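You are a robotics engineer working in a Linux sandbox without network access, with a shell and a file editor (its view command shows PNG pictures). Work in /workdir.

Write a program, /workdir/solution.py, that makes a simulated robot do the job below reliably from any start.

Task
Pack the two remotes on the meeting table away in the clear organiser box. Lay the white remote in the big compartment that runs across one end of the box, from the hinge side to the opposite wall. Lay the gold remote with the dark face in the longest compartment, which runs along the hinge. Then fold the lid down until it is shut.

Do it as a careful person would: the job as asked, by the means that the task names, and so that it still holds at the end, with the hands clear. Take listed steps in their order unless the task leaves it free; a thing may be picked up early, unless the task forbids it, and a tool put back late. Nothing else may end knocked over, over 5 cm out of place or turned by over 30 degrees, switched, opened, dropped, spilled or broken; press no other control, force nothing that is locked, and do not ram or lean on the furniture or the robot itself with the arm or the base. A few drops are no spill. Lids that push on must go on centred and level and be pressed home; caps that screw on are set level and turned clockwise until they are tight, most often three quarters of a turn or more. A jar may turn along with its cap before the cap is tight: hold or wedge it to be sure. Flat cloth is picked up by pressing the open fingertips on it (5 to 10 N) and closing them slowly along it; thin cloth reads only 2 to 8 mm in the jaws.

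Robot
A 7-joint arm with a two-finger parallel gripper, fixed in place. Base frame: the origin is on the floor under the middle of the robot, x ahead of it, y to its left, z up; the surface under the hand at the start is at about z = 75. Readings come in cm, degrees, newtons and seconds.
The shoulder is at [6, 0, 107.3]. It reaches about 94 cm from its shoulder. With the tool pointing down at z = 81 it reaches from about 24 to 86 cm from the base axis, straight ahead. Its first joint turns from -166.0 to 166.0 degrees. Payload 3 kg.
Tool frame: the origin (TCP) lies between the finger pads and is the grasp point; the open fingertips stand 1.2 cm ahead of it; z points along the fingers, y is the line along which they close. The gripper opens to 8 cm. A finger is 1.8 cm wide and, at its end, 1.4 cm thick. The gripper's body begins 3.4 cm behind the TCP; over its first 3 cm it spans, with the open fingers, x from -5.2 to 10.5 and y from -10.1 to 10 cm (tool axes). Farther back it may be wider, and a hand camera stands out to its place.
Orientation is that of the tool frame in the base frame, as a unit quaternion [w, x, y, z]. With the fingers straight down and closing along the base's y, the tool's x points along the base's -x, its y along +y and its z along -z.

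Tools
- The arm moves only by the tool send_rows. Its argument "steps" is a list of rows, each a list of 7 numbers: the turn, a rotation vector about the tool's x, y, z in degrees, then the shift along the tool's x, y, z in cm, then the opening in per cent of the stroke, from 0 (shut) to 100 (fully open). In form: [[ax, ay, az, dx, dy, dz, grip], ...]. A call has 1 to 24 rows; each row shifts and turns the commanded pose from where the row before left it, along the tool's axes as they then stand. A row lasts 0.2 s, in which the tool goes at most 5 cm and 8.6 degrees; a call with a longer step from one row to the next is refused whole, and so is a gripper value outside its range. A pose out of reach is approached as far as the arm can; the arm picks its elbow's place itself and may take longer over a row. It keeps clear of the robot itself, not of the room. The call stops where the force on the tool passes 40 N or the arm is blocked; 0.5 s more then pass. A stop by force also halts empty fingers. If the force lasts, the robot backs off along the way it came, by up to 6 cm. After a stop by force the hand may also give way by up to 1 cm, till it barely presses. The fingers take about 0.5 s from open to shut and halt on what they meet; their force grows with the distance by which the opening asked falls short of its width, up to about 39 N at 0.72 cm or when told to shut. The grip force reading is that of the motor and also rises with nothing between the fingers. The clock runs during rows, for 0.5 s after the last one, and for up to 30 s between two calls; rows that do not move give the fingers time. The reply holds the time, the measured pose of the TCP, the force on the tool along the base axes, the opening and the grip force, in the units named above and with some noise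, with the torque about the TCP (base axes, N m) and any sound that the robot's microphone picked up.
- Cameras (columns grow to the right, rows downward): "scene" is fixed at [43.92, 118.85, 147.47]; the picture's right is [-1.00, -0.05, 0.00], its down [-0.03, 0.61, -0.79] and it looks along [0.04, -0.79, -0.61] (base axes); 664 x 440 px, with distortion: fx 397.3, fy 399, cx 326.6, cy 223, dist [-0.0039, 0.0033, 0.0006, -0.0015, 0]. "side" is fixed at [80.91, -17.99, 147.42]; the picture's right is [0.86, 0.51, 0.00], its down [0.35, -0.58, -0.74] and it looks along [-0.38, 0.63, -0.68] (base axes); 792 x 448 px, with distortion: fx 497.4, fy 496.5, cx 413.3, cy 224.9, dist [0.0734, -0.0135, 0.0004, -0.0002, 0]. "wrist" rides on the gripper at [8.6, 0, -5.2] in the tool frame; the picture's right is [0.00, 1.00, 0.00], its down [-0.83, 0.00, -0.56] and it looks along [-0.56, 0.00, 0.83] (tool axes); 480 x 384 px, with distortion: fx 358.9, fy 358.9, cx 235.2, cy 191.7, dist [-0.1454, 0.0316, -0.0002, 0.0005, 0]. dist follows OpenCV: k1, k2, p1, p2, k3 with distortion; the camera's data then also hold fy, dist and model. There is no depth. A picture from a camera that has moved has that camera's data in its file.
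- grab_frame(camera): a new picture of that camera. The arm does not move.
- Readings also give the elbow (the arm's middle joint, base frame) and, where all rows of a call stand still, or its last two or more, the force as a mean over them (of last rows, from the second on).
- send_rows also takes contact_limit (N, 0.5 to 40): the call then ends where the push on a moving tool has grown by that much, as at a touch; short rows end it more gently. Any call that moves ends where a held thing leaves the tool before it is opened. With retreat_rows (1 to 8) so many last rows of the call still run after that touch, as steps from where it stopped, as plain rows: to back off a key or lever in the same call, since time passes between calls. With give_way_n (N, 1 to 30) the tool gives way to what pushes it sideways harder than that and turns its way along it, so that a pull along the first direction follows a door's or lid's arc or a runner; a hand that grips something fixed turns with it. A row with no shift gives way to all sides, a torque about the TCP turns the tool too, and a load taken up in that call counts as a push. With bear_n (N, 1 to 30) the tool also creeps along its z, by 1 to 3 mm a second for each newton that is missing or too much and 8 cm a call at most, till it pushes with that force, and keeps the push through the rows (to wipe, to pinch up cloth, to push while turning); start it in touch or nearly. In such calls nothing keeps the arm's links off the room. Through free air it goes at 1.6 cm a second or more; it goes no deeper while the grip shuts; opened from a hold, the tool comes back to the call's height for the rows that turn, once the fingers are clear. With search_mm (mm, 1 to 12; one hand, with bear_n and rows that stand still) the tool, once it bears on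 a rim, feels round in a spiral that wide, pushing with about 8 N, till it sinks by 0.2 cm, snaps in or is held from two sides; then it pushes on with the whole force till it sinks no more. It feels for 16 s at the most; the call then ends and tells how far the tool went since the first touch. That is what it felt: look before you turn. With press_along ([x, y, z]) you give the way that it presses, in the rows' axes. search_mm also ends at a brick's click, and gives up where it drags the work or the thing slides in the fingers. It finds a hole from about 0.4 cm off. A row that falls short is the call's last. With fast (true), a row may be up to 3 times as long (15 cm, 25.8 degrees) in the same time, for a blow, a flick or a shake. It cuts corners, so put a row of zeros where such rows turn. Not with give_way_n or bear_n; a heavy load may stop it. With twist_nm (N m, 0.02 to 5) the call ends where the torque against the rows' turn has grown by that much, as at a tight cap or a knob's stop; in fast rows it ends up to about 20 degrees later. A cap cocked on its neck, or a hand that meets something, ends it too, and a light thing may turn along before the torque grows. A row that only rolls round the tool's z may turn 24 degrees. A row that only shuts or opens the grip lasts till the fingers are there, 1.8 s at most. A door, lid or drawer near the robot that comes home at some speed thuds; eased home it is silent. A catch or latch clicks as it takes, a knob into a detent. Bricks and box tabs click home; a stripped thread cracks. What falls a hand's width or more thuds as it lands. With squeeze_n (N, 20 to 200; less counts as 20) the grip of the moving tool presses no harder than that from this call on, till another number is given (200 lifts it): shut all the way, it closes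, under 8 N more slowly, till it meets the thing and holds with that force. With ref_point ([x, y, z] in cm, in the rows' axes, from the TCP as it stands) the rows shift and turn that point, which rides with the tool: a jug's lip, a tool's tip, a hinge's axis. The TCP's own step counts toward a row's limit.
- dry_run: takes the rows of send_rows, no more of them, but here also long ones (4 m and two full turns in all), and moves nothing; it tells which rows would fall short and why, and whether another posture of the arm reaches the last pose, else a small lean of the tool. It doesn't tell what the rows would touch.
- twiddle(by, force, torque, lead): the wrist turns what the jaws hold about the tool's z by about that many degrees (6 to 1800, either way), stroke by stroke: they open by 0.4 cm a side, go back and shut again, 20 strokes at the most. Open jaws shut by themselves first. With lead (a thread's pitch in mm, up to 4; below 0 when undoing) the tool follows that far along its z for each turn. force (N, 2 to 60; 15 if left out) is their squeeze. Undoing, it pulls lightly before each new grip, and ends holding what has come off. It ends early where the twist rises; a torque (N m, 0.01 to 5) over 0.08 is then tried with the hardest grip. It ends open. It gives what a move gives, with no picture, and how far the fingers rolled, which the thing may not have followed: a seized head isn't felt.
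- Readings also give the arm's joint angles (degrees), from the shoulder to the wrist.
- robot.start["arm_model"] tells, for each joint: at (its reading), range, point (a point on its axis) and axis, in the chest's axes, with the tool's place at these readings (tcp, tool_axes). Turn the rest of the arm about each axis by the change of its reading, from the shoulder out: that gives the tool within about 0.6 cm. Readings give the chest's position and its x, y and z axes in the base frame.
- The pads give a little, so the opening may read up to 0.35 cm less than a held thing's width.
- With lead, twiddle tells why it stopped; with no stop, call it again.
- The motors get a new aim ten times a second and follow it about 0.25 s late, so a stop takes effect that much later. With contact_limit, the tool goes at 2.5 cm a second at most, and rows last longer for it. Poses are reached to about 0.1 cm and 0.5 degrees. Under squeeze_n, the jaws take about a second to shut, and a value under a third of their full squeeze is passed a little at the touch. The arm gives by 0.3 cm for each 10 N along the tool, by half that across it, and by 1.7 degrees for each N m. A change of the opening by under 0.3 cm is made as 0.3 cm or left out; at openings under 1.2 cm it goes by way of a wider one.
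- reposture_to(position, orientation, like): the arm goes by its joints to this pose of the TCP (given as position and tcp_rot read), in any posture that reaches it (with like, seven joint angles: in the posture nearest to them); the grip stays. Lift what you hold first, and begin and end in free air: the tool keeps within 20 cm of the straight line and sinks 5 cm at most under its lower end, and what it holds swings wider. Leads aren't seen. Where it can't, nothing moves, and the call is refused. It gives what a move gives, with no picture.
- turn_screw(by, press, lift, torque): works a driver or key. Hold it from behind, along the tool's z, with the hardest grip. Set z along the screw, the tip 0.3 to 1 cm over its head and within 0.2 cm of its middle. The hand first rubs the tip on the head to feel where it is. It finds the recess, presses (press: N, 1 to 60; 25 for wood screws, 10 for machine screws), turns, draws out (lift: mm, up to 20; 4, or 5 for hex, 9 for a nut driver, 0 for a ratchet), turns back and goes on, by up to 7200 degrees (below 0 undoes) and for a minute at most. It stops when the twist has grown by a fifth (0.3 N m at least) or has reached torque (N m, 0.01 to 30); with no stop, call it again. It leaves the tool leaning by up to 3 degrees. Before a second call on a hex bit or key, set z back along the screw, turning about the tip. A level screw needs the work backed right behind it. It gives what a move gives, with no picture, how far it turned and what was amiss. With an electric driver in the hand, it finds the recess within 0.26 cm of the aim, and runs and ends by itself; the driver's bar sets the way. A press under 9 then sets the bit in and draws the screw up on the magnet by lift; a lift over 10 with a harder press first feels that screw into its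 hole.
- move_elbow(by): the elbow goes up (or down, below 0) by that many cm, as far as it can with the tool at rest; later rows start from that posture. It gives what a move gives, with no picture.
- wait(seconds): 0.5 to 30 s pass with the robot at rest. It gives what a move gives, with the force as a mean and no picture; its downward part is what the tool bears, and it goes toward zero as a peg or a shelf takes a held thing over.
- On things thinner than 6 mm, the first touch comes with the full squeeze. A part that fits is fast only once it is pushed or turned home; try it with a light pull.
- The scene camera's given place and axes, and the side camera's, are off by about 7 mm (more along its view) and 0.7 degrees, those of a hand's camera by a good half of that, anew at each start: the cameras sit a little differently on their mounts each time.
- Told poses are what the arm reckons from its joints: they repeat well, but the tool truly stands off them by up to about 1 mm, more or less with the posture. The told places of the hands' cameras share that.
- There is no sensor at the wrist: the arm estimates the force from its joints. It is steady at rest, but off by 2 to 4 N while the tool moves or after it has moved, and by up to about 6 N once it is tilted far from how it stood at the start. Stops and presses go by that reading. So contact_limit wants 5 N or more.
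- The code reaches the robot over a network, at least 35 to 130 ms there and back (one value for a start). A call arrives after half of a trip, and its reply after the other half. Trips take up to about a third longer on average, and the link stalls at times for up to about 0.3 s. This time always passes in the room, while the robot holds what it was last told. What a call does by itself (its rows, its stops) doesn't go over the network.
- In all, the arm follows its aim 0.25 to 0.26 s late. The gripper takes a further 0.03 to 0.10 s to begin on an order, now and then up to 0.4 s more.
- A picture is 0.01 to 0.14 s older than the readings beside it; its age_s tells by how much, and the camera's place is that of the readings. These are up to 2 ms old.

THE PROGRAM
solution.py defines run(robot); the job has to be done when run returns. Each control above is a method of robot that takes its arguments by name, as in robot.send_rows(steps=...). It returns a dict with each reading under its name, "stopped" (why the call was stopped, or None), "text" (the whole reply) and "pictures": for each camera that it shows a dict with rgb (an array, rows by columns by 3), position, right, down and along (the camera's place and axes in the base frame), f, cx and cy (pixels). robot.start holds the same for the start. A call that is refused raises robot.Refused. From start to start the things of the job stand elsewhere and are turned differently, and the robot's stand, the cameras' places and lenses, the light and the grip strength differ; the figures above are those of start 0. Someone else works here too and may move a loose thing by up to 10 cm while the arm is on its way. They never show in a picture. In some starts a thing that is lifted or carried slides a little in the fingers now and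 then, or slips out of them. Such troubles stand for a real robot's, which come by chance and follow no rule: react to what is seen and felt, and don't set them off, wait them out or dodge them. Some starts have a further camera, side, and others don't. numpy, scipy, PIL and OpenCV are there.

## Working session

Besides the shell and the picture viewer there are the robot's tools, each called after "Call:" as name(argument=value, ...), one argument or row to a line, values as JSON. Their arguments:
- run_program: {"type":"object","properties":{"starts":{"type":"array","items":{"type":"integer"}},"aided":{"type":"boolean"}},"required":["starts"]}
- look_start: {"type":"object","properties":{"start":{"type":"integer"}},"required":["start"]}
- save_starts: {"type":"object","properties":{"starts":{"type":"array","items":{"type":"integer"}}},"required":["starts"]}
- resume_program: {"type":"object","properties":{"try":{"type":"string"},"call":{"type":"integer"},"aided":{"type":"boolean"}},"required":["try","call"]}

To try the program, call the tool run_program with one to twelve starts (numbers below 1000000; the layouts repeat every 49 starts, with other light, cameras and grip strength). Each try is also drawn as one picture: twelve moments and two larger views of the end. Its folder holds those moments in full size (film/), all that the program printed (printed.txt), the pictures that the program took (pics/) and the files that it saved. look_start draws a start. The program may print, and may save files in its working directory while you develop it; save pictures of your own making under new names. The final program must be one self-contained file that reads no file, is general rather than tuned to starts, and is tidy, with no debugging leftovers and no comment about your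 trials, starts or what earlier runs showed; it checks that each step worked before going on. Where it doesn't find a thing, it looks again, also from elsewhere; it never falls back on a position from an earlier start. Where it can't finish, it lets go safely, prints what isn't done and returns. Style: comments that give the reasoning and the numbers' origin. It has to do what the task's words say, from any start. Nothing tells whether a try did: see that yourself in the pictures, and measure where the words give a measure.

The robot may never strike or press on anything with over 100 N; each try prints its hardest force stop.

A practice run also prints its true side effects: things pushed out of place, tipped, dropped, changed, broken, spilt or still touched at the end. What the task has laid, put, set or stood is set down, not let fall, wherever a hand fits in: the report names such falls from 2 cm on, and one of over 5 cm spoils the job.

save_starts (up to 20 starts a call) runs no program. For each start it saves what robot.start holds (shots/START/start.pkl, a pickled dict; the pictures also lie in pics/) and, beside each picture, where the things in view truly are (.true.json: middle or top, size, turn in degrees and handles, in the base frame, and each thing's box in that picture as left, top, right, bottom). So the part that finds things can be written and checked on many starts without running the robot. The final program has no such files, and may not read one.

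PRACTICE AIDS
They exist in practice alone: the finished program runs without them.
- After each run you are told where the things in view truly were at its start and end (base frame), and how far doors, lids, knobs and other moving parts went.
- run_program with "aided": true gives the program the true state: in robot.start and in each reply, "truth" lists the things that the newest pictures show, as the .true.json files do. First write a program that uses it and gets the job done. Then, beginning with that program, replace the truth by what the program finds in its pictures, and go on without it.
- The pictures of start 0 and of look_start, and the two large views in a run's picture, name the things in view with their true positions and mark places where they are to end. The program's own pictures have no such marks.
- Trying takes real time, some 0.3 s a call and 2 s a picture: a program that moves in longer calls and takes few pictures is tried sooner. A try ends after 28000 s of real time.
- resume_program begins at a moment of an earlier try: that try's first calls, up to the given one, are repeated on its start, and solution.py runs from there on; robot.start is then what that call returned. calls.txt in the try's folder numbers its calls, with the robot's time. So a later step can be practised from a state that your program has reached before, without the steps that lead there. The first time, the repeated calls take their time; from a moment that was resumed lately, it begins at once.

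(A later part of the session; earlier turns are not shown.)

Call:
run_program(
  starts=[16,24,36,46,41,39,45,47,34,21,19,17],
  aided=true,
)

```text
start 16: the program ran to its end; ended at 398 s after 184 calls; force stops 0; side effects: gold remote was let fall 4 cm into its place; picture: runs/042_start16/film.png
truly, at the start (base frame, cm): white office remote middle [77.8, 48.0, 75.9], turned -34.0 degrees; organiser's left compartment top [58.7, 47.7, 75.2], turned -90.0 degrees; gold remote middle [41.0, 40.2, 75.9], turned -161.0 degrees; organiser's long back compartment top [63.2, 30.8, 75.2], turned -90.0 degrees; organiser lid middle [69.1, 36.0, 90.4], turned to 86.0 degrees (shut 0.0, open 191.0); organiser latch middle [67.0, 36.0, 101.0], turned to 26.0 degrees (shut 0.0, open 80.0)
truly, at the end (base frame, cm): white office remote middle [59.9, 47.6, 76.1], turned -91.0 degrees; organiser's left compartment top [59.6, 47.7, 75.2], turned -91.0 degrees; gold remote middle [63.2, 32.1, 76.1], turned 172.0 degrees; organiser's long back compartment top [63.8, 30.8, 75.2], turned -91.0 degrees; organiser lid middle [59.4, 36.0, 81.3], turned to -0.0 degrees (shut 0.0, open 191.0); organiser latch middle [48.7, 36.1, 80.0], turned to 25.9 degrees (shut 0.0, open 80.0); organiser box middle [59.1, 36.0, 77.7], turned -91.0 degrees; power key middle [62.0, 31.4, 77.1], slid to -0.0 (shut 0.0, open 0.1); light key middle [62.3, 33.5, 77.1], slid to -0.0 (shut 0.0, open 0.1); fan key middle [63.1, 31.2, 77.1], slid to -0.0 (shut 0.0, open 0.1); sleep key middle [63.3, 32.4, 77.1], slid to -0.0 (shut 0.0, open 0.1); plus key middle [62.8, 35.5, 77.1], slid to -0.0 (shut 0.0, open 0.1); clean key middle [63.5, 34.3, 77.1], slid to -0.0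 (shut 0.0, open 0.1); mode key middle [64.3, 31.1, 77.1], slid to -0.0 (shut 0.0, open 0.1); timer key middle [64.7, 34.1, 77.1], slid to -0.0 (shut 0.0, open 0.1); minus key middle [64.6, 35.2, 77.1], slid to -0.0 (shut 0.0, open 0.1)
truly, parts that move: organiser lid turns from 0 (shut) to 191 (open) degrees: 86 at the start, -0 to 86 on the way, -0 at the end; organiser latch turns from 0 (shut) to 80 (open) degrees: 26 at the start, 25.9 to 26 on the way, 25.9 at the end; mode key slides from 0 (shut) to 1 (open) mm: -0 at the start, -0 to -0 on the way, -0 at the end; fan key slides from 0 (shut) to 1 (open) mm: -0 at the start, -0 to -0 on the way, -0 at the end; power key slides from 0 (shut) to 1 (open) mm: -0 at the start, -0 to -0 on the way, -0 at the end; minus key slides from 0 (shut) to 1 (open) mm: -0 at the start, -0 to -0 on the way, -0 at the end; plus key slides from 0 (shut) to 1 (open) mm: -0 at the start, -0 to -0 on the way, -0 at the end; swing key slides from 0 (shut) to 1 (open) mm: -0 at the start, -0 to -0 on the way, -0 at the end

start 24: the program ran to its end; ended at 795 s after 378 calls; force stops 0; side effects: gold remote was let fall 4 cm into its place; picture: runs/042_start24/film.png
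truly, at the start (base frame, cm): white office remote middle [76.2, 46.8, 75.9], turned -17.0 degrees; organiser's left compartment top [58.7, 42.7, 75.2], turned -90.0 degrees; gold remote middle [37.3, 45.0, 75.9], turned -89.0 degrees; organiser's long back compartment top [63.2, 25.8, 75.2], turned -90.0 degrees; organiser lid middle [69.1, 31.0, 90.4], turned to 86.0 degrees (shut 0.0, open 191.0); organiser latch middle [67.0, 31.0, 101.0], turned to 26.0 degrees (shut 0.0, open 80.0); organiser box middle [58.5, 31.0, 77.7], turned -90.0 degrees; power key middle [38.1, 43.9, 76.9], slid to -0.0 (shut 0.0, open 0.1); fan key middle [38.1, 45.0, 76.9], slid to -0.0 (shut 0.0, open 0.1); mode key middle [38.1, 46.2, 76.9], slid to -0.0 (shut 0.0, open 0.1); plus key middle [34.0, 44.0, 76.9], slid to -0.0 (shut 0.0, open 0.1); minus key middle [33.9, 45.8, 76.9], slid to -0.0 (shut 0.0, open 0.1)
truly, at the end (base frame, cm): white office remote middle [59.8, 42.7, 76.1], turned -92.0 degrees; organiser's left compartment top [59.3, 42.7, 75.2], turned -91.0 degrees; gold remote middle [62.9, 27.6, 76.1], turned 171.0 degrees; organiser's long back compartment top [63.5, 25.8, 75.2], turned -91.0 degrees; organiser lid middle [59.1, 31.0, 81.3], turned to -0.0 degrees (shut 0.0, open 191.0); organiser latch middle [48.4, 31.1, 80.0], turned to 25.9 degrees (shut 0.0, open 80.0); organiser box middle [58.9, 31.0, 77.7], turned -91.0 degrees; power key middle [61.6, 26.9, 77.1], slid to -0.0 (shut 0.0, open 0.1); fan key middle [62.7, 26.7, 77.1], slid to -0.0 (shut 0.0, open 0.1); lock key middle [62.1, 29.9, 77.1], slid to -0.0 (shut 0.0, open 0.1); quiet key middle [63.1, 28.8, 77.1], slid to -0.0 (shut 0.0, open 0.1); plus key middle [62.5, 31.0, 77.1],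 slid to -0.0 (shut 0.0, open 0.1); mode key middle [63.9, 26.6, 77.1], slid to -0.0 (shut 0.0, open 0.1); timer key middle [64.3, 29.6, 77.1], slid to -0.0 (shut 0.0, open 0.1); minus key middle [64.2, 30.7, 77.1], slid to -0.0 (shut 0.0, open 0.1); lock key middle [55.9, 41.5, 77.1], slid to -0.0 (shut 0.0, open 0.1)
truly, parts that move: organiser lid turns from 0 (shut) to 191 (open) degrees: 86 at the start, -0 to 86.5 on the way, -0 at the end; organiser latch turns from 0 (shut) to 80 (open) degrees: 26 at the start, 25.9 to 26 on the way, 25.9 at the end; power key slides from 0 (shut) to 1 (open) mm: -0 at the start, -0 to -0 on the way, -0 at the end; fan key slides from 0 (shut) to 1 (open) mm: -0 at the start, -0 to -0 on the way, -0 at the end; mode key slides from 0 (shut) to 1 (open) mm: -0 at the start, -0 to -0 on the way, -0 at the end; plus key slides from 0 (shut) to 1 (open) mm: -0 at the start, -0 to -0 on the way, -0 at the end; minus key slides from 0 (shut) to 1 (open) mm: -0 at the start, -0 to -0 on the way, -0 at the end; turbo key slides from 0 (shut) to 1 (open) mm: -0 at the start, -0 to -0 on the way, -0 at the end
Mishap: stopped in row 5: the held thing left the tool; the commanded pose is now the measured one
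Mishap: stopped in row 4: the held thing left the tool; the commanded pose is now the measured one
Mishap: stopped in row 5: the held thing left the tool; the commanded pose is now the measured one
Mishap: stopped in row 11: the held thing left the tool; the commanded pose is now the measured one
Mishap: stopped in row 5: the held thing left the tool; the commanded pose is now the measured one
Mishap: stopped in row 5: the held thing left the tool; the commanded pose is now the measured one

start 36: the program ran to its end; ended at 412 s after 192 calls; force stops 0; side effects: none; picture: runs/042_start36/film.png
truly, at the start (base frame, cm): white office remote middle [81.8, 36.7, 75.9], turned -142.0 degrees; organiser's left compartment top [63.7, 37.7, 75.2], turned -90.0 degrees; gold remote middle [43.0, 16.0, 75.9], turned -21.0 degrees; organiser's long back compartment top [68.2, 20.8, 75.2], turned -90.0 degrees; organiser lid middle [74.1, 26.0, 90.4], turned to 86.0 degrees (shut 0.0, open 191.0); organiser latch middle [72.0, 26.0, 101.0], turned to 26.0 degrees (shut 0.0, open 80.0); minus key middle [41.0, 13.3, 76.9], slid to -0.0 (shut 0.0, open 0.1); plus key middle [42.7, 12.6, 76.9], slid to -0.0 (shut 0.0, open 0.1); clean key middle [42.2, 14.0, 76.9], slid to -0.0 (shut 0.0, open 0.1); timer key middle [41.1, 14.4, 76.9], slid to -0.0 (shut 0.0, open 0.1); lock key middle [43.3, 13.6, 76.9], slid to -0.0 (shut 0.0, open 0.1); quiet key middle [42.5, 14.9, 76.9], slid to -0.0 (shut 0.0, open 0.1); eco key middle [41.5, 15.3, 76.9], slid to -0.0 (shut 0.0, open 0.1); light key middle [43.6, 14.5, 76.9], slid to -0.0 (shut 0.0, open 0.1); sleep key middle [42.9, 15.8, 76.9], slid to -0.0 (shut 0.0, open 0.1); swing key middle [41.8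, 16.2, 76.9], slid to -0.0 (shut 0.0, open 0.1)
truly, at the end (base frame, cm): white office remote middle [64.7, 37.5, 76.1], turned -91.0 degrees; organiser's left compartment top [64.1, 37.7, 75.2], turned -91.0 degrees; gold remote middle [66.7, 21.0, 76.1], turned 5.0 degrees; organiser's long back compartment top [68.3, 20.7, 75.2], turned -91.0 degrees; organiser lid middle [63.9, 25.9, 81.3], turned to -0.0 degrees (shut 0.0, open 191.0); organiser latch middle [53.2, 26.1, 80.0], turned to 25.9 degrees (shut 0.0, open 80.0); organiser box middle [63.7, 26.0, 77.7], turned -91.0 degrees; mode key middle [65.4, 21.8, 77.1], slid to -0.0 (shut 0.0, open 0.1); eco key middle [65.6, 19.7, 77.1], slid to -0.0 (shut 0.0, open 0.1); timer key middle [65.7, 18.7, 77.1], slid to -0.0 (shut 0.0, open 0.1); minus key middle [66.0, 17.7, 77.1], slid to -0.0 (shut 0.0, open 0.1); fan key middle [66.6, 21.9, 77.1], slid to -0.0 (shut 0.0, open 0.1); sleep key middle [66.7, 20.7, 77.1], slid to -0.0 (shut 0.0, open 0.1); quiet key middle [66.8, 19.8, 77.1], slid to -0.0 (shut 0.0, open 0.1); clean key middle [66.8, 18.8, 77.1], slid to -0.0 (shut 0.0, open 0.1); power key middle [67.7, 22.0, 77.1], slid to -0.0 (shut 0.0, open 0.1)
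truly, parts that move: organiser lid turns from 0 (shut) to 191 (open) degrees: 86 at the start, -0 to 86.3 on the way, -0 at the end; organiser latch turns from 0 (shut) to 80 (open) degrees: 26 at the start, 25.9 to 26 on the way, 25.9 at the end; minus key slides from 0 (shut) to 1 (open) mm: -0 at the start, -0 to -0 on the way, -0 at the end; plus key slides from 0 (shut) to 1 (open) mm: -0 at the start, -0 to -0 on the way, -0 at the end; clean key slides from 0 (shut) to 1 (open) mm: -0 at the start, -0 to -0 on the way, -0 at the end; timer key slides from 0 (shut) to 1 (open) mm: -0 at the start, -0 to -0 on the way, -0 at the end; lock key slides from 0 (shut) to 1 (open) mm: -0 at the start, -0 to -0 on the way, -0 at the end; quiet key slides from 0 (shut) to 1 (open) mm: -0 at the start, -0 to -0 on the way, -0 at the end

start 46: the program ran to its end; ended at 350 s after 179 calls; force stops 0; side effects: none; picture: runs/042_start46/film.png
truly, at the start (base frame, cm): white office remote middle [74.8, 41.5, 75.9], turned 169.0 degrees; organiser's left compartment top [58.7, 42.7, 75.2], turned -90.0 degrees; gold remote middle [35.7, 13.1, 75.9], turned 35.0 degrees; organiser's long back compartment top [63.2, 25.8, 75.2], turned -90.0 degrees; organiser lid middle [69.1, 31.0, 90.4], turned to 86.0 degrees (shut 0.0, open 191.0)
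truly, at the end (base frame, cm): white office remote middle [59.4, 42.5, 76.1], turned 91.0 degrees; organiser's left compartment top [59.0, 42.7, 75.2], turned -90.0 degrees; gold remote middle [62.7, 26.5, 76.1], turned -8.0 degrees; organiser's long back compartment top [63.4, 25.8, 75.2], turned -90.0 degrees; organiser lid middle [58.9, 31.0, 81.3], turned to -0.0 degrees (shut 0.0, open 191.0); organiser latch middle [48.2, 31.1, 80.0], turned to 25.9 degrees (shut 0.0, open 80.0); organiser box middle [58.7, 31.0, 77.7], turned -90.0 degrees; timer key middle [61.3, 24.5, 77.1], slid to -0.0 (shut 0.0, open 0.1); eco key middle [61.4, 25.4, 77.1], slid to -0.0 (shut 0.0, open 0.1); minus key middle [61.4, 23.4, 77.1], slid to -0.0 (shut 0.0, open 0.1); swing key middle [61.5, 26.4, 77.1], slid to -0.0 (shut 0.0, open 0.1); mode key middle [61.7, 27.5, 77.1], slid to -0.0 (shut 0.0, open 0.1); clean key middle [62.4, 24.3, 77.1], slid to -0.0 (shut 0.0, open 0.1); quiet key middle [62.6, 25.3, 77.1], slid to -0.0 (shut 0.0, open 0.1); sleep key middle [62.7, 26.2, 77.1], slid to -0.0 (shut 0.0, open 0.1); fan key middle [62.8, 27.4, 77.1], slid to -0.0 (shut 0.0, open 0.1)
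truly, parts that move: organiser lid turns from 0 (shut) to 191 (open) degrees: 86 at the start, -0 to 86.5 on the way, -0 at the end; organiser latch turns from 0 (shut) to 80 (open) degrees: 26 at the start, 25.9 to 26 on the way, 25.9 at the end; power key slides from 0 (shut) to 1 (open) mm: -0 at the start, -0 to -0 on the way, -0 at the end; fan key slides from 0 (shut) to 1 (open) mm: -0 at the start, -0 to -0 on the way, -0 at the end; plus key slides from 0 (shut) to 1 (open) mm: -0 at the start, -0 to -0 on the way, -0 at the end; minus key slides from 0 (shut) to 1 (open) mm: -0 at the start, -0 to -0 on the way, -0 at the end; mode key slides from 0 (shut) to 1 (open) mm: -0 at the start, -0 to -0 on the way, -0 at the end; lock key slides from 0 (shut) to 1 (open) mm: -0 at the start, -0 to -0 on the way, -0 at the end

start 41: the program ran to its end; ended at 324 s after 180 calls; force stops 0; side effects: none; picture: runs/042_start41/film.png
truly, at the start (base frame, cm): white office remote middle [21.0, 69.8, 75.9], turned 106.0 degrees; organiser's left compartment top [53.7, 50.5, 75.2], turned -45.0 degrees; gold remote middle [55.1, 13.5, 75.9], turned -151.0 degrees; organiser's long back compartment top [68.8, 41.8, 75.2], turned -45.0 degrees; organiser lid middle [69.4, 49.6, 90.4], turned to 86.0 degrees (shut 0.0, open 191.0); power key middle [54.5, 12.2, 76.9], slid to -0.0 (shut 0.0, open 0.1); fan key middle [55.5, 12.8, 76.9], slid to -0.0 (shut 0.0, open 0.1); plus key middle [52.7, 16.0, 76.9], slid to -0.0 (shut 0.0, open 0.1); mode key middle [56.5, 13.3, 76.9], slid to -0.0 (shut 0.0, open 0.1); minus key middle [54.3, 16.8, 76.9], slid to -0.0 (shut 0.0, open 0.1)
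truly, at the end (base frame, cm): white office remote middle [51.8, 50.5, 76.1], turned 142.0 degrees; organiser's left compartment top [53.7, 50.6, 75.2], turned -45.0 degrees; gold remote middle [68.0, 41.8, 76.1], turned -140.0 degrees; organiser's long back compartment top [68.8, 41.8, 75.2], turned -45.0 degrees; organiser lid middle [62.0, 42.3, 81.3], turned to -0.0 degrees (shut 0.0, open 191.0); organiser latch middle [54.5, 34.7, 80.0], turned to 26.0 degrees (shut 0.0, open 80.0); organiser box middle [61.8, 42.1, 77.7], turned -45.0 degrees; minus key middle [52.3, 48.6, 77.1], slid to -0.0 (shut 0.0, open 0.1); power key middle [51.1, 49.5, 77.1], slid to -0.0 (shut 0.0, open 0.1); mode key middle [52.8, 50.3, 77.1], slid to -0.0 (shut 0.0, open 0.1); plus key middle [49.9, 50.5, 77.1], slid to -0.0 (shut 0.0, open 0.1); plus key middle [65.2, 43.8, 77.1], slid to -0.0 (shut 0.0, open 0.1); swing key middle [54.0, 51.1, 77.1], slid to -0.0 (shut 0.0, open 0.1); fan key middle [51.4, 51.4, 77.1], slid to -0.0 (shut 0.0, open 0.1); power key middle [67.6, 40.4, 77.1], slid to -0.0 (shut 0.0, open 0.1); sleep key middle [53.0, 51.9, 77.1], slid to -0.0 (shut 0.0, open 0.1)
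truly, parts that move: organiser lid turns from 0 (shut) to 191 (open) degrees: 86 at the start, -0 to 86 on the way, -0 at the end; power key slides from 0 (shut) to 1 (open) mm: -0 at the start, -0 to -0 on the way, -0 at the end; fan key slides from 0 (shut) to 1 (open) mm: -0 at the start, -0 to -0 on the way, -0 at the end; plus key slides from 0 (shut) to 1 (open) mm: -0 at the start, -0 to -0 on the way, -0 at the end; mode key slides from 0 (shut) to 1 (open) mm: -0 at the start, -0 to -0 on the way, -0 at the end; minus key slides from 0 (shut) to 1 (open) mm: -0 at the start, -0 to -0 on the way, -0 at the end; organiser latch turns from 0 (shut) to 80 (open) degrees: 26 at the start, 26 to 26 on the way, 26 at the end; swing key slides from 0 (shut) to 1 (open) mm: -0 at the start, -0 to -0 on the way, -0 at the end
Mishap: stopped in row 5: the held thing left the tool; the commanded pose is now the measured one
Mishap: stopped in row 5: the held thing left the tool; the commanded pose is now the measured one
Mishap: stopped in row 8: the held thing left the tool; the commanded pose is now the measured one
Mishap: stopped in row 5: the held thing left the tool; the commanded pose is now the measured one
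Mishap: stopped in row 5: the held thing left the tool; the commanded pose is now the measured one

start 39: the program ran to its end; ended at 230 s after 118 calls; force stops 0; side effects: gold remote was let fall 4 cm into its place; picture: runs/042_start39/film.png
truly, at the start (base frame, cm): white office remote middle [40.4, 73.3, 75.9], turned 180.0 degrees; organiser's left compartment top [58.7, 42.7, 75.2], turned -90.0 degrees; gold remote middle [38.6, 12.1, 75.9], turned 177.0 degrees; organiser's long back compartment top [63.2, 25.8, 75.2], turned -90.0 degrees; organiser lid middle [69.1, 31.0, 90.4], turned to 86.0 degrees (shut 0.0, open 191.0); organiser latch middle [67.0, 31.0, 101.0], turned to 26.0 degrees (shut 0.0, open 80.0)
truly, at the end (base frame, cm): white office remote middle [59.5, 42.5, 76.1], turned 91.0 degrees; organiser's left compartment top [58.8, 42.7, 75.2], turned -90.0 degrees; gold remote middle [62.6, 21.8, 76.1], turned -172.0 degrees; organiser's long back compartment top [63.2, 25.8, 75.2], turned -90.0 degrees; organiser lid middle [58.8, 31.0, 81.3], turned to -0.0 degrees (shut 0.0, open 191.0); organiser latch middle [48.1, 31.0, 80.0], turned to 26.0 degrees (shut 0.0, open 80.0); organiser box middle [58.5, 31.0, 77.7], turned -90.0 degrees; lock key middle [61.2, 23.8, 77.1], slid to -0.0 (shut 0.0, open 0.1); plus key middle [61.3, 25.0, 77.1], slid to -0.0 (shut 0.0, open 0.1); light key middle [61.3, 22.9, 77.1], slid to -0.0 (shut 0.0, open 0.1); turbo key middle [61.5, 21.9, 77.1], slid to -0.0 (shut 0.0, open 0.1); power key middle [61.6, 20.8, 77.1], slid to -0.0 (shut 0.0, open 0.1); quiet key middle [62.5, 23.0, 77.1], slid to -0.0 (shut 0.0, open 0.1); sleep key middle [62.6, 22.1,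 77.1], slid to -0.0 (shut 0.0, open 0.1); minus key middle [63.1, 25.2, 77.1], slid to -0.0 (shut 0.0, open 0.1); fan key middle [62.8, 21.0, 77.1], slid to -0.0 (shut 0.0, open 0.1)
truly, parts that move: organiser lid turns from 0 (shut) to 191 (open) degrees: 86 at the start, -0 to 86.1 on the way, -0 at the end; organiser latch turns from 0 (shut) to 80 (open) degrees: 26 at the start, 26 to 26 on the way, 26 at the end; minus key slides from 0 (shut) to 1 (open) mm: -0 at the start, -0 to -0 on the way, -0 at the end; timer key slides from 0 (shut) to 1 (open) mm: -0 at the start, -0 to -0 on the way, -0 at the end; plus key slides from 0 (shut) to 1 (open) mm: -0 at the start, -0 to -0 on the way, -0 at the end; clean key slides from 0 (shut) to 1 (open) mm: -0 at the start, -0 to -0 on the way, -0 at the end; lock key slides from 0 (shut) to 1 (open) mm: -0 at the start, -0 to -0 on the way, -0 at the end; quiet key slides from 0 (shut) to 1 (open) mm: -0 at the start, -0 to -0 on the way, -0 at the end

start 45: the program ran to its end; ended at 154 s after 87 calls; force stops 0; side effects: none; picture: runs/042_start45/film.png
truly, at the start (base frame, cm): white office remote middle [63.0, 60.3, 75.9], turned -118.0 degrees; organiser's left compartment top [58.7, 47.7, 75.2], turned -90.0 degrees; gold remote middle [40.0, 15.0, 75.9], turned 104.0 degrees; organiser's long back compartment top [63.2, 30.8, 75.2], turned -90.0 degrees; organiser lid middle [69.1, 36.0, 90.4], turned to 86.0 degrees (shut 0.0, open 191.0)
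truly, at the end (base frame, cm): white office remote middle [58.2, 47.4, 76.1], turned -92.0 degrees; organiser's left compartment top [58.7, 47.7, 75.2], turned -90.0 degrees; gold remote middle [62.5, 32.5, 76.1], turned 175.0 degrees; organiser's long back compartment top [63.2, 30.8, 75.2], turned -90.0 degrees; organiser lid middle [58.7, 36.0, 81.3], turned to -0.0 degrees (shut 0.0, open 191.0); organiser latch middle [48.0, 36.0, 80.0], turned to 26.0 degrees (shut 0.0, open 80.0); organiser box middle [58.5, 36.0, 77.7], turned -90.0 degrees; power key middle [61.2, 31.7, 77.1], slid to -0.0 (shut 0.0, open 0.1); turbo key middle [61.3, 32.9, 77.1], slid to -0.0 (shut 0.0, open 0.1); light key middle [61.4, 33.8, 77.1], slid to -0.0 (shut 0.0, open 0.1); fan key middle [62.4, 31.6, 77.1], slid to -0.0 (shut 0.0, open 0.1); lock key middle [61.5, 34.8, 77.1], slid to -0.0 (shut 0.0, open 0.1); sleep key middle [62.5, 32.8, 77.1], slid to -0.0 (shut 0.0, open 0.1); quiet key middle [62.6, 33.7, 77.1], slid to -0.0 (shut 0.0, open 0.1); plus key middle [61.9, 35.9, 77.1], slid to -0.0 (shut 0.0, open 0.1); mode key middle [63.5, 31.5, 77.1], slid to -0.0 (shut 0.0, open 0.1)
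truly, parts that move: organiser lid turns from 0 (shut) to 191 (open) degrees: 86 at the start, -0 to 86 on the way, -0 at the end; organiser latch turns from 0 (shut) to 80 (open) degrees: 26 at the start, 26 to 26 on the way, 26 at the end; plus key slides from 0 (shut) to 1 (open) mm: -0 at the start, -0 to -0 on the way, -0 at the end; lock key slides from 0 (shut) to 1 (open) mm: -0 at the start, -0 to -0 on the way, -0 at the end; light key slides from 0 (shut) to 1 (open) mm: -0 at the start, -0 to -0 on the way, -0 at the end; clean key slides from 0 (shut) to 1 (open) mm: -0 at the start, -0 to -0 on the way, -0 at the end; minus key slides from 0 (shut) to 1 (open) mm: -0 at the start, -0 to -0 on the way, -0 at the end; turbo key slides from 0 (shut) to 1 (open) mm: -0 at the start, -0 to -0 on the way, -0 at the end

start 47: the program ran to its end; ended at 212 s after 112 calls; force stops 0; side effects: none; picture: runs/042_start47/film.png
truly, at the start (base frame, cm): white office remote middle [31.6, 61.1, 75.9], turned -116.0 degrees; organiser's left compartment top [53.8, 36.4, 75.2], turned -45.0 degrees; gold remote middle [59.4, 2.3, 75.9], turned 97.0 degrees; organiser's long back compartment top [68.8, 27.6, 75.2], turned -45.0 degrees; organiser lid middle [69.4, 35.4, 90.4], turned to 86.0 degrees (shut 0.0, open 191.0); organiser latch middle [67.9, 33.9, 101.0], turned to 26.0 degrees (shut 0.0, open 80.0); organiser box middle [61.8, 27.9, 77.7], turned -45.0 degrees; power key middle [58.4, 3.4, 76.9], slid to -0.0 (shut 0.0, open 0.1); turbo key middle [59.5, 3.5, 76.9], slid to -0.0 (shut 0.0, open 0.1)
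truly, at the end (base frame, cm): white office remote middle [53.4, 35.7, 76.1], turned -46.0 degrees; organiser's left compartment top [53.8, 36.4, 75.2], turned -45.0 degrees; gold remote middle [68.1, 27.4, 76.1], turned 40.0 degrees; organiser's long back compartment top [68.8, 27.6, 75.2], turned -45.0 degrees; organiser lid middle [62.0, 28.1, 81.3], turned to -0.0 degrees (shut 0.0, open 191.0); organiser latch middle [54.5, 20.5, 80.0], turned to 26.0 degrees (shut 0.0, open 80.0); lock key middle [51.5, 32.0, 77.1], slid to -0.0 (shut 0.0, open 0.1); clean key middle [50.6, 32.9, 77.1], slid to -0.0 (shut 0.0, open 0.1); light key middle [52.3, 32.8, 77.1], slid to -0.0 (shut 0.0, open 0.1); quiet key middle [51.4, 33.7, 77.1], slid to -0.0 (shut 0.0, open 0.1); turbo key middle [53.0, 33.5, 77.1], slid to -0.0 (shut 0.0, open 0.1); timer key middle [49.7, 33.9, 77.1], slid to -0.0 (shut 0.0, open 0.1); sleep key middle [52.1, 34.5, 77.1], slid to -0.0 (shut 0.0, open 0.1); eco key middle [50.5, 34.6, 77.1], slid to -0.0 (shut 0.0, open 0.1); organiser box middle [61.8, 27.9, 77.7], turned -45.0 degrees; fan key middle [53.7, 34.8, 77.1], slid to -0.0 (shut 0.0, open 0.1)
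truly, parts that move: organiser lid turns from 0 (shut) to 191 (open) degrees: 86 at the start, -0 to 86 on the way, -0 at the end; organiser latch turns from 0 (shut) to 80 (open) degrees: 26 at the start, 26 to 26 on the way, 26 at the end; power key slides from 0 (shut) to 1 (open) mm: -0 at the start, -0 to -0 on the way, -0 at the end; turbo key slides from 0 (shut) to 1 (open) mm: -0 at the start, -0 to -0 on the way, -0 at the end; fan key slides from 0 (shut) to 1 (open) mm: -0 at the start, -0 to -0 on the way, -0 at the end; sleep key slides from 0 (shut) to 1 (open) mm: -0 at the start, -0 to -0 on the way, -0 at the end; plus key slides from 0 (shut) to 1 (open) mm: -0 at the start, -0 to -0 on the way, -0 at the end; mode key slides from 0 (shut) to 1 (open) mm: -0 at the start, -0 to -0 on the way, -0 at the end
Mishap: stopped in row 7: the held thing left the tool; the commanded pose is now the measured one

start 34: the program ran to its end; ended at 154 s after 86 calls; force stops 0; side effects: gold remote was let fall 3 cm into its place; picture: runs/042_start34/film.png
truly, at the start (base frame, cm): white office remote middle [30.9, 67.3, 75.9], turned -125.0 degrees; organiser's left compartment top [46.7, 36.4, 75.2], turned -45.0 degrees; gold remote middle [59.6, 2.4, 75.9], turned 41.0 degrees; organiser's long back compartment top [61.8, 27.6, 75.2], turned -45.0 degrees; organiser lid middle [62.3, 35.4, 90.4], turned to 86.0 degrees (shut 0.0, open 191.0); organiser latch middle [60.8, 33.9, 101.0], turned to 26.0 degrees (shut 0.0, open 80.0)
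truly, at the end (base frame, cm): white office remote middle [46.8, 36.1, 76.1], turned -45.0 degrees; organiser's left compartment top [46.8, 36.3, 75.2], turned -45.0 degrees; gold remote middle [62.7, 26.1, 76.1], turned 54.0 degrees; organiser's long back compartment top [61.8, 27.6, 75.2], turned -45.0 degrees; organiser lid middle [55.0, 28.1, 81.3], turned to -0.0 degrees (shut 0.0, open 191.0); organiser latch middle [47.5, 20.5, 80.0], turned to 26.0 degrees (shut 0.0, open 80.0); lock key middle [44.9, 32.4, 77.1], slid to -0.0 (shut 0.0, open 0.1); clean key middle [44.0, 33.3, 77.1], slid to -0.0 (shut 0.0, open 0.1); light key middle [45.7, 33.1, 77.1], slid to -0.0 (shut 0.0, open 0.1); quiet key middle [44.8, 34.1, 77.1], slid to -0.0 (shut 0.0, open 0.1); turbo key middle [46.4, 33.9, 77.1], slid to -0.0 (shut 0.0, open 0.1); timer key middle [43.1, 34.2, 77.1], slid to -0.0 (shut 0.0, open 0.1); organiser box middle [54.9, 27.9, 77.7], turned -45.0 degrees; sleep key middle [45.5, 34.8, 77.1], slid to -0.0 (shut 0.0, open 0.1); eco key middle [43.9, 35.0, 77.1], slid to -0.0 (shut 0.0, open 0.1); fan key middle [47.1, 35.1, 77.1], slid to -0.0 (shut 0.0, open 0.1)
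truly, parts that move: organiser lid turns from 0 (shut) to 191 (open) degrees: 86 at the start, -0 to 86.1 on the way, -0 at the end; organiser latch turns from 0 (shut) to 80 (open) degrees: 26 at the start, 26 to 26 on the way, 26 at the end; fan key slides from 0 (shut) to 1 (open) mm: -0 at the start, -0 to -0 on the way, -0 at the end; minus key slides from 0 (shut) to 1 (open) mm: -0 at the start, -0 to -0 on the way, -0 at the end; plus key slides from 0 (shut) to 1 (open) mm: -0 at the start, -0 to -0 on the way, -0 at the end; mode key slides from 0 (shut) to 1 (open) mm: -0 at the start, -0 to -0 on the way, -0 at the end; power key slides from 0 (shut) to 1 (open) mm: -0 at the start, -0 to -0 on the way, -0 at the end; sleep key slides from 0 (shut) to 1 (open) mm: -0 at the start, -0 to -0 on the way, -0 at the end

start 21: the program ran to its end; ended at 196 s after 112 calls; force stops 0; side effects: gold remote was let fall 2 cm into its place; picture: runs/042_start21/film.png
truly, at the start (base frame, cm): white office remote middle [57.3, 71.3, 75.9], turned -18.0 degrees; organiser's left compartment top [53.7, 42.7, 75.2], turned -90.0 degrees; gold remote middle [37.9, 27.7, 75.9], turned 12.0 degrees; organiser's long back compartment top [58.2, 25.8, 75.2], turned -90.0 degrees; organiser lid middle [64.1, 31.0, 90.4], turned to 86.0 degrees (shut 0.0, open 191.0); minus key middle [37.7, 24.3, 76.9], slid to -0.0 (shut 0.0, open 0.1); pen barrel middle [51.2, 5.9, 75.6], turned 176.0 degrees; plus key middle [39.5, 24.7, 76.9], slid to -0.0 (shut 0.0, open 0.1); timer key middle [37.2, 25.4, 76.9], slid to -0.0 (shut 0.0, open 0.1); clean key middle [38.4, 25.6, 76.9], slid to -0.0 (shut 0.0, open 0.1); lock key middle [39.5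, 25.8, 76.9], slid to -0.0 (shut 0.0, open 0.1); eco key middle [37.0, 26.3, 76.9], slid to -0.0 (shut 0.0, open 0.1); quiet key middle [38.2, 26.5, 76.9], slid to -0.0 (shut 0.0, open 0.1); light key middle [39.3, 26.8, 76.9], slid to -0.0 (shut 0.0, open 0.1); swing key middle [36.9, 27.2, 76.9], slid to -0.0 (shut 0.0, open 0.1); sleep key middle [38.0, 27.4, 76.9], slid to -0.0 (shut 0.0, open 0.1)
truly, at the end (base frame, cm): white office remote middle [53.3, 42.6, 76.1], turned -90.0 degrees; organiser's left compartment top [53.8, 42.7, 75.2], turned -90.0 degrees; gold remote middle [57.6, 28.0, 76.1], turned -5.0 degrees; organiser's long back compartment top [58.2, 25.8, 75.2], turned -90.0 degrees; organiser lid middle [53.7, 31.0, 81.3], turned to -0.0 degrees (shut 0.0, open 191.0); organiser latch middle [43.0, 31.0, 80.0], turned to 26.0 degrees (shut 0.0, open 80.0); organiser box middle [53.5, 31.0, 77.7], turned -90.0 degrees; timer key middle [56.3, 25.9, 77.1], slid to -0.0 (shut 0.0, open 0.1); minus key middle [56.5, 24.8, 77.1], slid to -0.0 (shut 0.0, open 0.1); swing key middle [56.5, 27.8, 77.1], slid to -0.0 (shut 0.0, open 0.1); mode key middle [56.5, 29.0, 77.1], slid to -0.0 (shut 0.0, open 0.1); clean key middle [57.4, 25.9, 77.1], slid to -0.0 (shut 0.0, open 0.1); quiet key middle [57.5, 26.8, 77.1], slid to -0.0 (shut 0.0, open 0.1); sleep key middle [57.6, 27.7, 77.1], slid to -0.0 (shut 0.0, open 0.1); plus key middle [58.2, 24.7, 77.1], slid to -0.0 (shut 0.0, open 0.1); fan key middle [57.7, 28.9, 77.1], slid to -0.0 (shut 0.0, open 0.1)
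truly, parts that move: organiser lid turns from 0 (shut) to 191 (open) degrees: 86 at the start, -0 to 86 on the way, -0 at the end; minus key slides from 0 (shut) to 1 (open) mm: -0 at the start, -0 to -0 on the way, -0 at the end; plus key slides from 0 (shut) to 1 (open) mm: -0 at the start, -0 to -0 on the way, -0 at the end; timer key slides from 0 (shut) to 1 (open) mm: -0 at the start, -0 to -0 on the way, -0 at the end; clean key slides from 0 (shut) to 1 (open) mm: -0 at the start, -0 to -0 on the way, -0 at the end; lock key slides from 0 (shut) to 1 (open) mm: -0 at the start, -0 to -0 on the way, -0 at the end; eco key slides from 0 (shut) to 1 (open) mm: -0 at the start, -0 to -0 on the way, -0 at the end; quiet key slides from 0 (shut) to 1 (open) mm: -0 at the start, -0 to -0 on the way, -0 at the end
Mishap: stopped in row 5: the held thing left the tool; the commanded pose is now the measured one

start 19: the program ran to its end; ended at 199 s after 107 calls; force stops 0; side effects: gold remote was let fall 2 cm into its place; picture: runs/042_start19/film.png
truly, at the start (base frame, cm): white office remote middle [54.3, 74.5, 75.9], turned 126.0 degrees; organiser's left compartment top [58.7, 42.7, 75.2], turned -90.0 degrees; gold remote middle [44.4, 28.6, 75.9], turned 3.0 degrees; organiser's long back compartment top [63.2, 25.8, 75.2], turned -90.0 degrees; organiser lid middle [69.1, 31.0, 90.4], turned to 86.0 degrees (shut 0.0, open 191.0); organiser latch middle [67.0, 31.0, 101.0], turned to 26.0 degrees (shut 0.0, open 80.0)
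truly, at the end (base frame, cm): white office remote middle [59.2, 42.7, 76.1], turned 90.0 degrees; organiser's left compartment top [58.7, 42.7, 75.2], turned -90.0 degrees; gold remote middle [62.5, 26.6, 76.1], turned -7.0 degrees; organiser's long back compartment top [63.1, 25.8, 75.2], turned -90.0 degrees; organiser lid middle [58.7, 31.0, 81.3], turned to -0.0 degrees (shut 0.0, open 191.0); organiser latch middle [48.0, 31.0, 80.0], turned to 26.0 degrees (shut 0.0, open 80.0); organiser box middle [58.4, 31.0, 77.7], turned -90.0 degrees; timer key middle [61.1, 24.6, 77.1], slid to -0.0 (shut 0.0, open 0.1); eco key middle [61.2, 25.5, 77.1], slid to -0.0 (shut 0.0, open 0.1); minus key middle [61.2, 23.4, 77.1], slid to -0.0 (shut 0.0, open 0.1); swing key middle [61.3, 26.5, 77.1], slid to -0.0 (shut 0.0, open 0.1); mode key middle [61.4, 27.6, 77.1], slid to -0.0 (shut 0.0, open 0.1); quiet key middle [62.3, 25.4, 77.1], slid to -0.0 (shut 0.0, open 0.1); sleep key middle [62.4, 26.3, 77.1], slid to -0.0 (shut 0.0, open 0.1); fan key middle [62.6, 27.5, 77.1], slid to -0.0 (shut 0.0, open 0.1); plus key middle [63.0, 23.2, 77.1], slid to -0.0 (shut 0.0, open 0.1)
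truly, parts that move: organiser lid turns from 0 (shut) to 191 (open) degrees: 86 at the start, -0 to 86.1 on the way, -0 at the end; organiser latch turns from 0 (shut) to 80 (open) degrees: 26 at the start, 26 to 26 on the way, 26 at the end; plus key slides from 0 (shut) to 1 (open) mm: -0 at the start, -0 to -0 on the way, -0 at the end; lock key slides from 0 (shut) to 1 (open) mm: -0 at the start, -0 to -0 on the way, -0 at the end; clean key slides from 0 (shut) to 1 (open) mm: -0 at the start, -0 to -0 on the way, -0 at the end; minus key slides from 0 (shut) to 1 (open) mm: -0 at the start, -0 to -0 on the way, -0 at the end; light key slides from 0 (shut) to 1 (open) mm: -0 at the start, -0 to -0 on the way, -0 at the end; quiet key slides from 0 (shut) to 1 (open) mm: -0 at the start, -0 to -0 on the way, -0 at the end

start 17: the program ran to its end; ended at 228 s after 114 calls; force stops 0; side effects: gold remote was let fall 4 cm into its place; picture: runs/042_start17/film.png
truly, at the start (base frame, cm): white office remote middle [69.2, 58.8, 75.9], turned 76.0 degrees; organiser's left compartment top [58.7, 47.7, 75.2], turned -90.0 degrees; gold remote middle [36.2, 18.4, 75.9], turned 4.0 degrees; organiser's long back compartment top [63.2, 30.8, 75.2], turned -90.0 degrees; organiser lid middle [69.1, 36.0, 90.4], turned to 86.0 degrees (shut 0.0, open 191.0); organiser latch middle [67.0, 36.0, 101.0], turned to 26.0 degrees (shut 0.0, open 80.0)
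truly, at the end (base frame, cm): white office remote middle [58.6, 47.6, 76.1], turned 90.0 degrees; organiser's left compartment top [58.8, 47.7, 75.2], turned -90.0 degrees; gold remote middle [62.5, 30.1, 76.1], turned -7.0 degrees; organiser's long back compartment top [63.2, 30.8, 75.2], turned -90.0 degrees; organiser lid middle [58.7, 36.0, 81.3], turned to -0.0 degrees (shut 0.0, open 191.0); organiser latch middle [48.0, 36.0, 80.0], turned to 26.0 degrees (shut 0.0, open 80.0); organiser box middle [58.5, 36.0, 77.7], turned -90.0 degrees; timer key middle [61.1, 28.0, 77.1], slid to -0.0 (shut 0.0, open 0.1); eco key middle [61.2, 29.0, 77.1], slid to -0.0 (shut 0.0, open 0.1); minus key middle [61.2, 26.9, 77.1], slid to -0.0 (shut 0.0, open 0.1); swing key middle [61.3, 29.9, 77.1], slid to -0.0 (shut 0.0, open 0.1); mode key middle [61.4, 31.1, 77.1], slid to -0.0 (shut 0.0, open 0.1); clean key middle [62.2, 27.9, 77.1], slid to -0.0 (shut 0.0, open 0.1); quiet key middle [62.3, 28.8, 77.1], slid to -0.0 (shut 0.0, open 0.1); sleep key middle [62.4, 29.8, 77.1], slid to -0.0 (shut 0.0, open 0.1); fan key middle [62.6, 30.9, 77.1], slid to -0.0 (shut 0.0, open 0.1)
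truly, parts that move: organiser lid turns from 0 (shut) to 191 (open) degrees: 86 at the start, -0 to 86 on the way, -0 at the end; organiser latch turns from 0 (shut) to 80 (open) degrees: 26 at the start, 26 to 26 on the way, 26 at the end; minus key slides from 0 (shut) to 1 (open) mm: -0 at the start, -0 to -0 on the way, -0 at the end; power key slides from 0 (shut) to 1 (open) mm: -0 at the start, -0 to -0 on the way, -0 at the end; mode key slides from 0 (shut) to 1 (open) mm: -0 at the start, -0 to -0 on the way, -0 at the end; plus key slides from 0 (shut) to 1 (open) mm: -0 at the start, -0 to -0 on the way, -0 at the end; fan key slides from 0 (shut) to 1 (open) mm: -0 at the start, -0 to -0 on the way, -0 at the end; swing key slides from 0 (shut) to 1 (open) mm: -0 at the start, -0 to -0 on the way, -0 at the end
```

```bash
cd /workdir/dev; python3 sm.py 042
```

```text
042_start16 free hold42 m45 untw slide touch@57:slide<adv untw stage grip hold42 m39 h1.6 grip free h4.0 grip hold54 m45 untw
     lid 86.0 box [58.4 36. ] 0  ->  lid -0.0 box [59.1 36.1] -1 | [ 0.6 11.6 76.1] 0 0 | [ 4.1 -3.9 76.1] -97 0
042_start17 slide touch@28:slide<adv h1.4 grip untw h4.0 grip free hold54 m43 untw
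     lid 86.0 box [58.4 36. ] 0  ->  lid -0.0 box [58.5 36. ] 0 | [ 0.1 11.6 76.1] -180 0 | [ 4. -5.9 76.1] 83 0
042_start19 h1.5 grip slide touch@57:slide<adv h4.0 grip hold54 m37 untw
     lid 86.0 box [58.4 31. ] 0  ->  lid -0.0 box [58.4 31. ] 0 | [ 0.8 11.7 76.1] -180 0 | [ 4.1 -4.4 76.1] 83 0
042_start21 h1.3 grip h1.3 untw h3.9 touch@61:take<pack grip [64:Mishap: stopped in row 5: the held thing left the tool; the commanded po] h3.9 touch@82:take<pack grip hold54 m31 thud@105:swing_lid<fold untw
     lid 86.0 box [53.4 31. ] 0  ->  lid -0.0 box [53.5 31. ] 0 | [-0.2 11.6 76.1] 0 0 | [ 4.1 -3. 76.1] 85 0
042_start24 free hold54 m37 untw slide touch@57:slide<adv untw stage grip [82:Mishap: stopped in row 5: the held thing left the tool; the commanded po] stage grip [103:Mishap: stopped in row 4: the held thing left the tool; the commanded po] stage grip hold54 m30 h1.9 grip [169:Mishap: stopped in row 5: the held thing left the tool; the commanded po] h1.9 grip free h4.0 grip h4.0 [224:Mishap: stopped in row 11: the held thing left the tool; the commanded p] free slide touch@246:slide<adv untw free h4.0 grip [273:Mishap: stopped in row 5: the held thing left the tool; the commanded po] free h4.0 grip [300:Mishap: stopped in row 5: the held thing left the tool; the commanded po] free slide touch@322:slide<adv free h4.0 grip h3.9 hold54 m38 untw
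     lid 86.0 box [58.4 31. ] 0  ->  lid -0.0 box [58.8 31.1] -1 | [ 0.8 11.7 76.1] -1 0 | [ 4.1 -3.4 76.1] -98 0
042_start34 h1.6 grip untw h4.0 grip hold54 m17 thud@79:swing_lid<fold untw
     lid 86.0 box [54.8 27.9] 45  ->  lid -0.0 box [54.8 27.9] 45 | [ 0.1 11.5 76.1] 0 0 | [ 4.3 -6.8 76.1] 99 0
042_start36 free hold54 m34 untw slide touch@57:slide<adv stage grip hold54 m30 h1.9 grip h4.2 grip untw free hold54 m35 untw
     lid 86.0 box [63.4 26. ] 0  ->  lid -0.0 box [63.6 26. ] -1 | [ 0.9 11.5 76.1] 0 0 | [ 3.1 -4.9 76.1] 96 0
042_start39 slide touch@28:slide<adv h1.9 grip h1.8 h3.9 grip untw free hold54 m37 untw
     lid 86.0 box [58.4 31. ] 0  ->  lid -0.0 box [58.5 31. ] 0 | [ 1. 11.5 76.1] -179 0 | [ 4.1 -9.2 76.1] -82 0
042_start41 h1.6 grip [30:Mishap: stopped in row 5: the held thing left the tool; the commanded po] untw h1.6 grip [56:Mishap: stopped in row 5: the held thing left the tool; the commanded po] h1.6 grip [81:Mishap: stopped in row 8: the held thing left the tool; the commanded po] h1.6 grip [106:Mishap: stopped in row 5: the held thing left the tool; the commanded po] h4.0 grip [128:Mishap: stopped in row 5: the held thing left the tool; the commanded po] h4.0 grip h4.0 touch@158:pack<adva hold54 m12 untw
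     lid 86.0 box [61.8 42.1] 45  ->  lid -0.0 box [61.8 42.1] 45 | [-1.1 13. 76.1] -173 0 | [ 4.2 -4.6 76.1] -95 0
042_start45 h1.3 grip untw h4.0 grip hold54 m43 untw
     lid 86.0 box [58.4 36. ] 0  ->  lid -0.0 box [58.4 36. ] 0 | [-0.2 11.4 76.1] -2 0 | [ 4.1 -3.5 76.1] -95 0
042_start46 hold54 m37 untw slide touch@54:slide<adv stage grip hold54 m30 h1.9 grip h4.0 grip untw hold54 m38 untw
     lid 86.0 box [58.4 31. ] 0  ->  lid -0.0 box [58.7 31. ] 0 | [ 0.7 11.5 76.1] -179 0 | [ 4. -4.5 76.1] 82 0
042_start47 h1.6 grip [33:Mishap: stopped in row 7: the held thing left the tool; the commanded po] untw h1.6 grip h4.0 grip hold54 m25 untw
     lid 86.0 box [61.8 27.9] 45  ->  lid -0.0 box [61.8 27.9] 45 | [-0.5 11.5 76.1] -1 0 | [ 4.1 -4.8 76.1] 85 0
```

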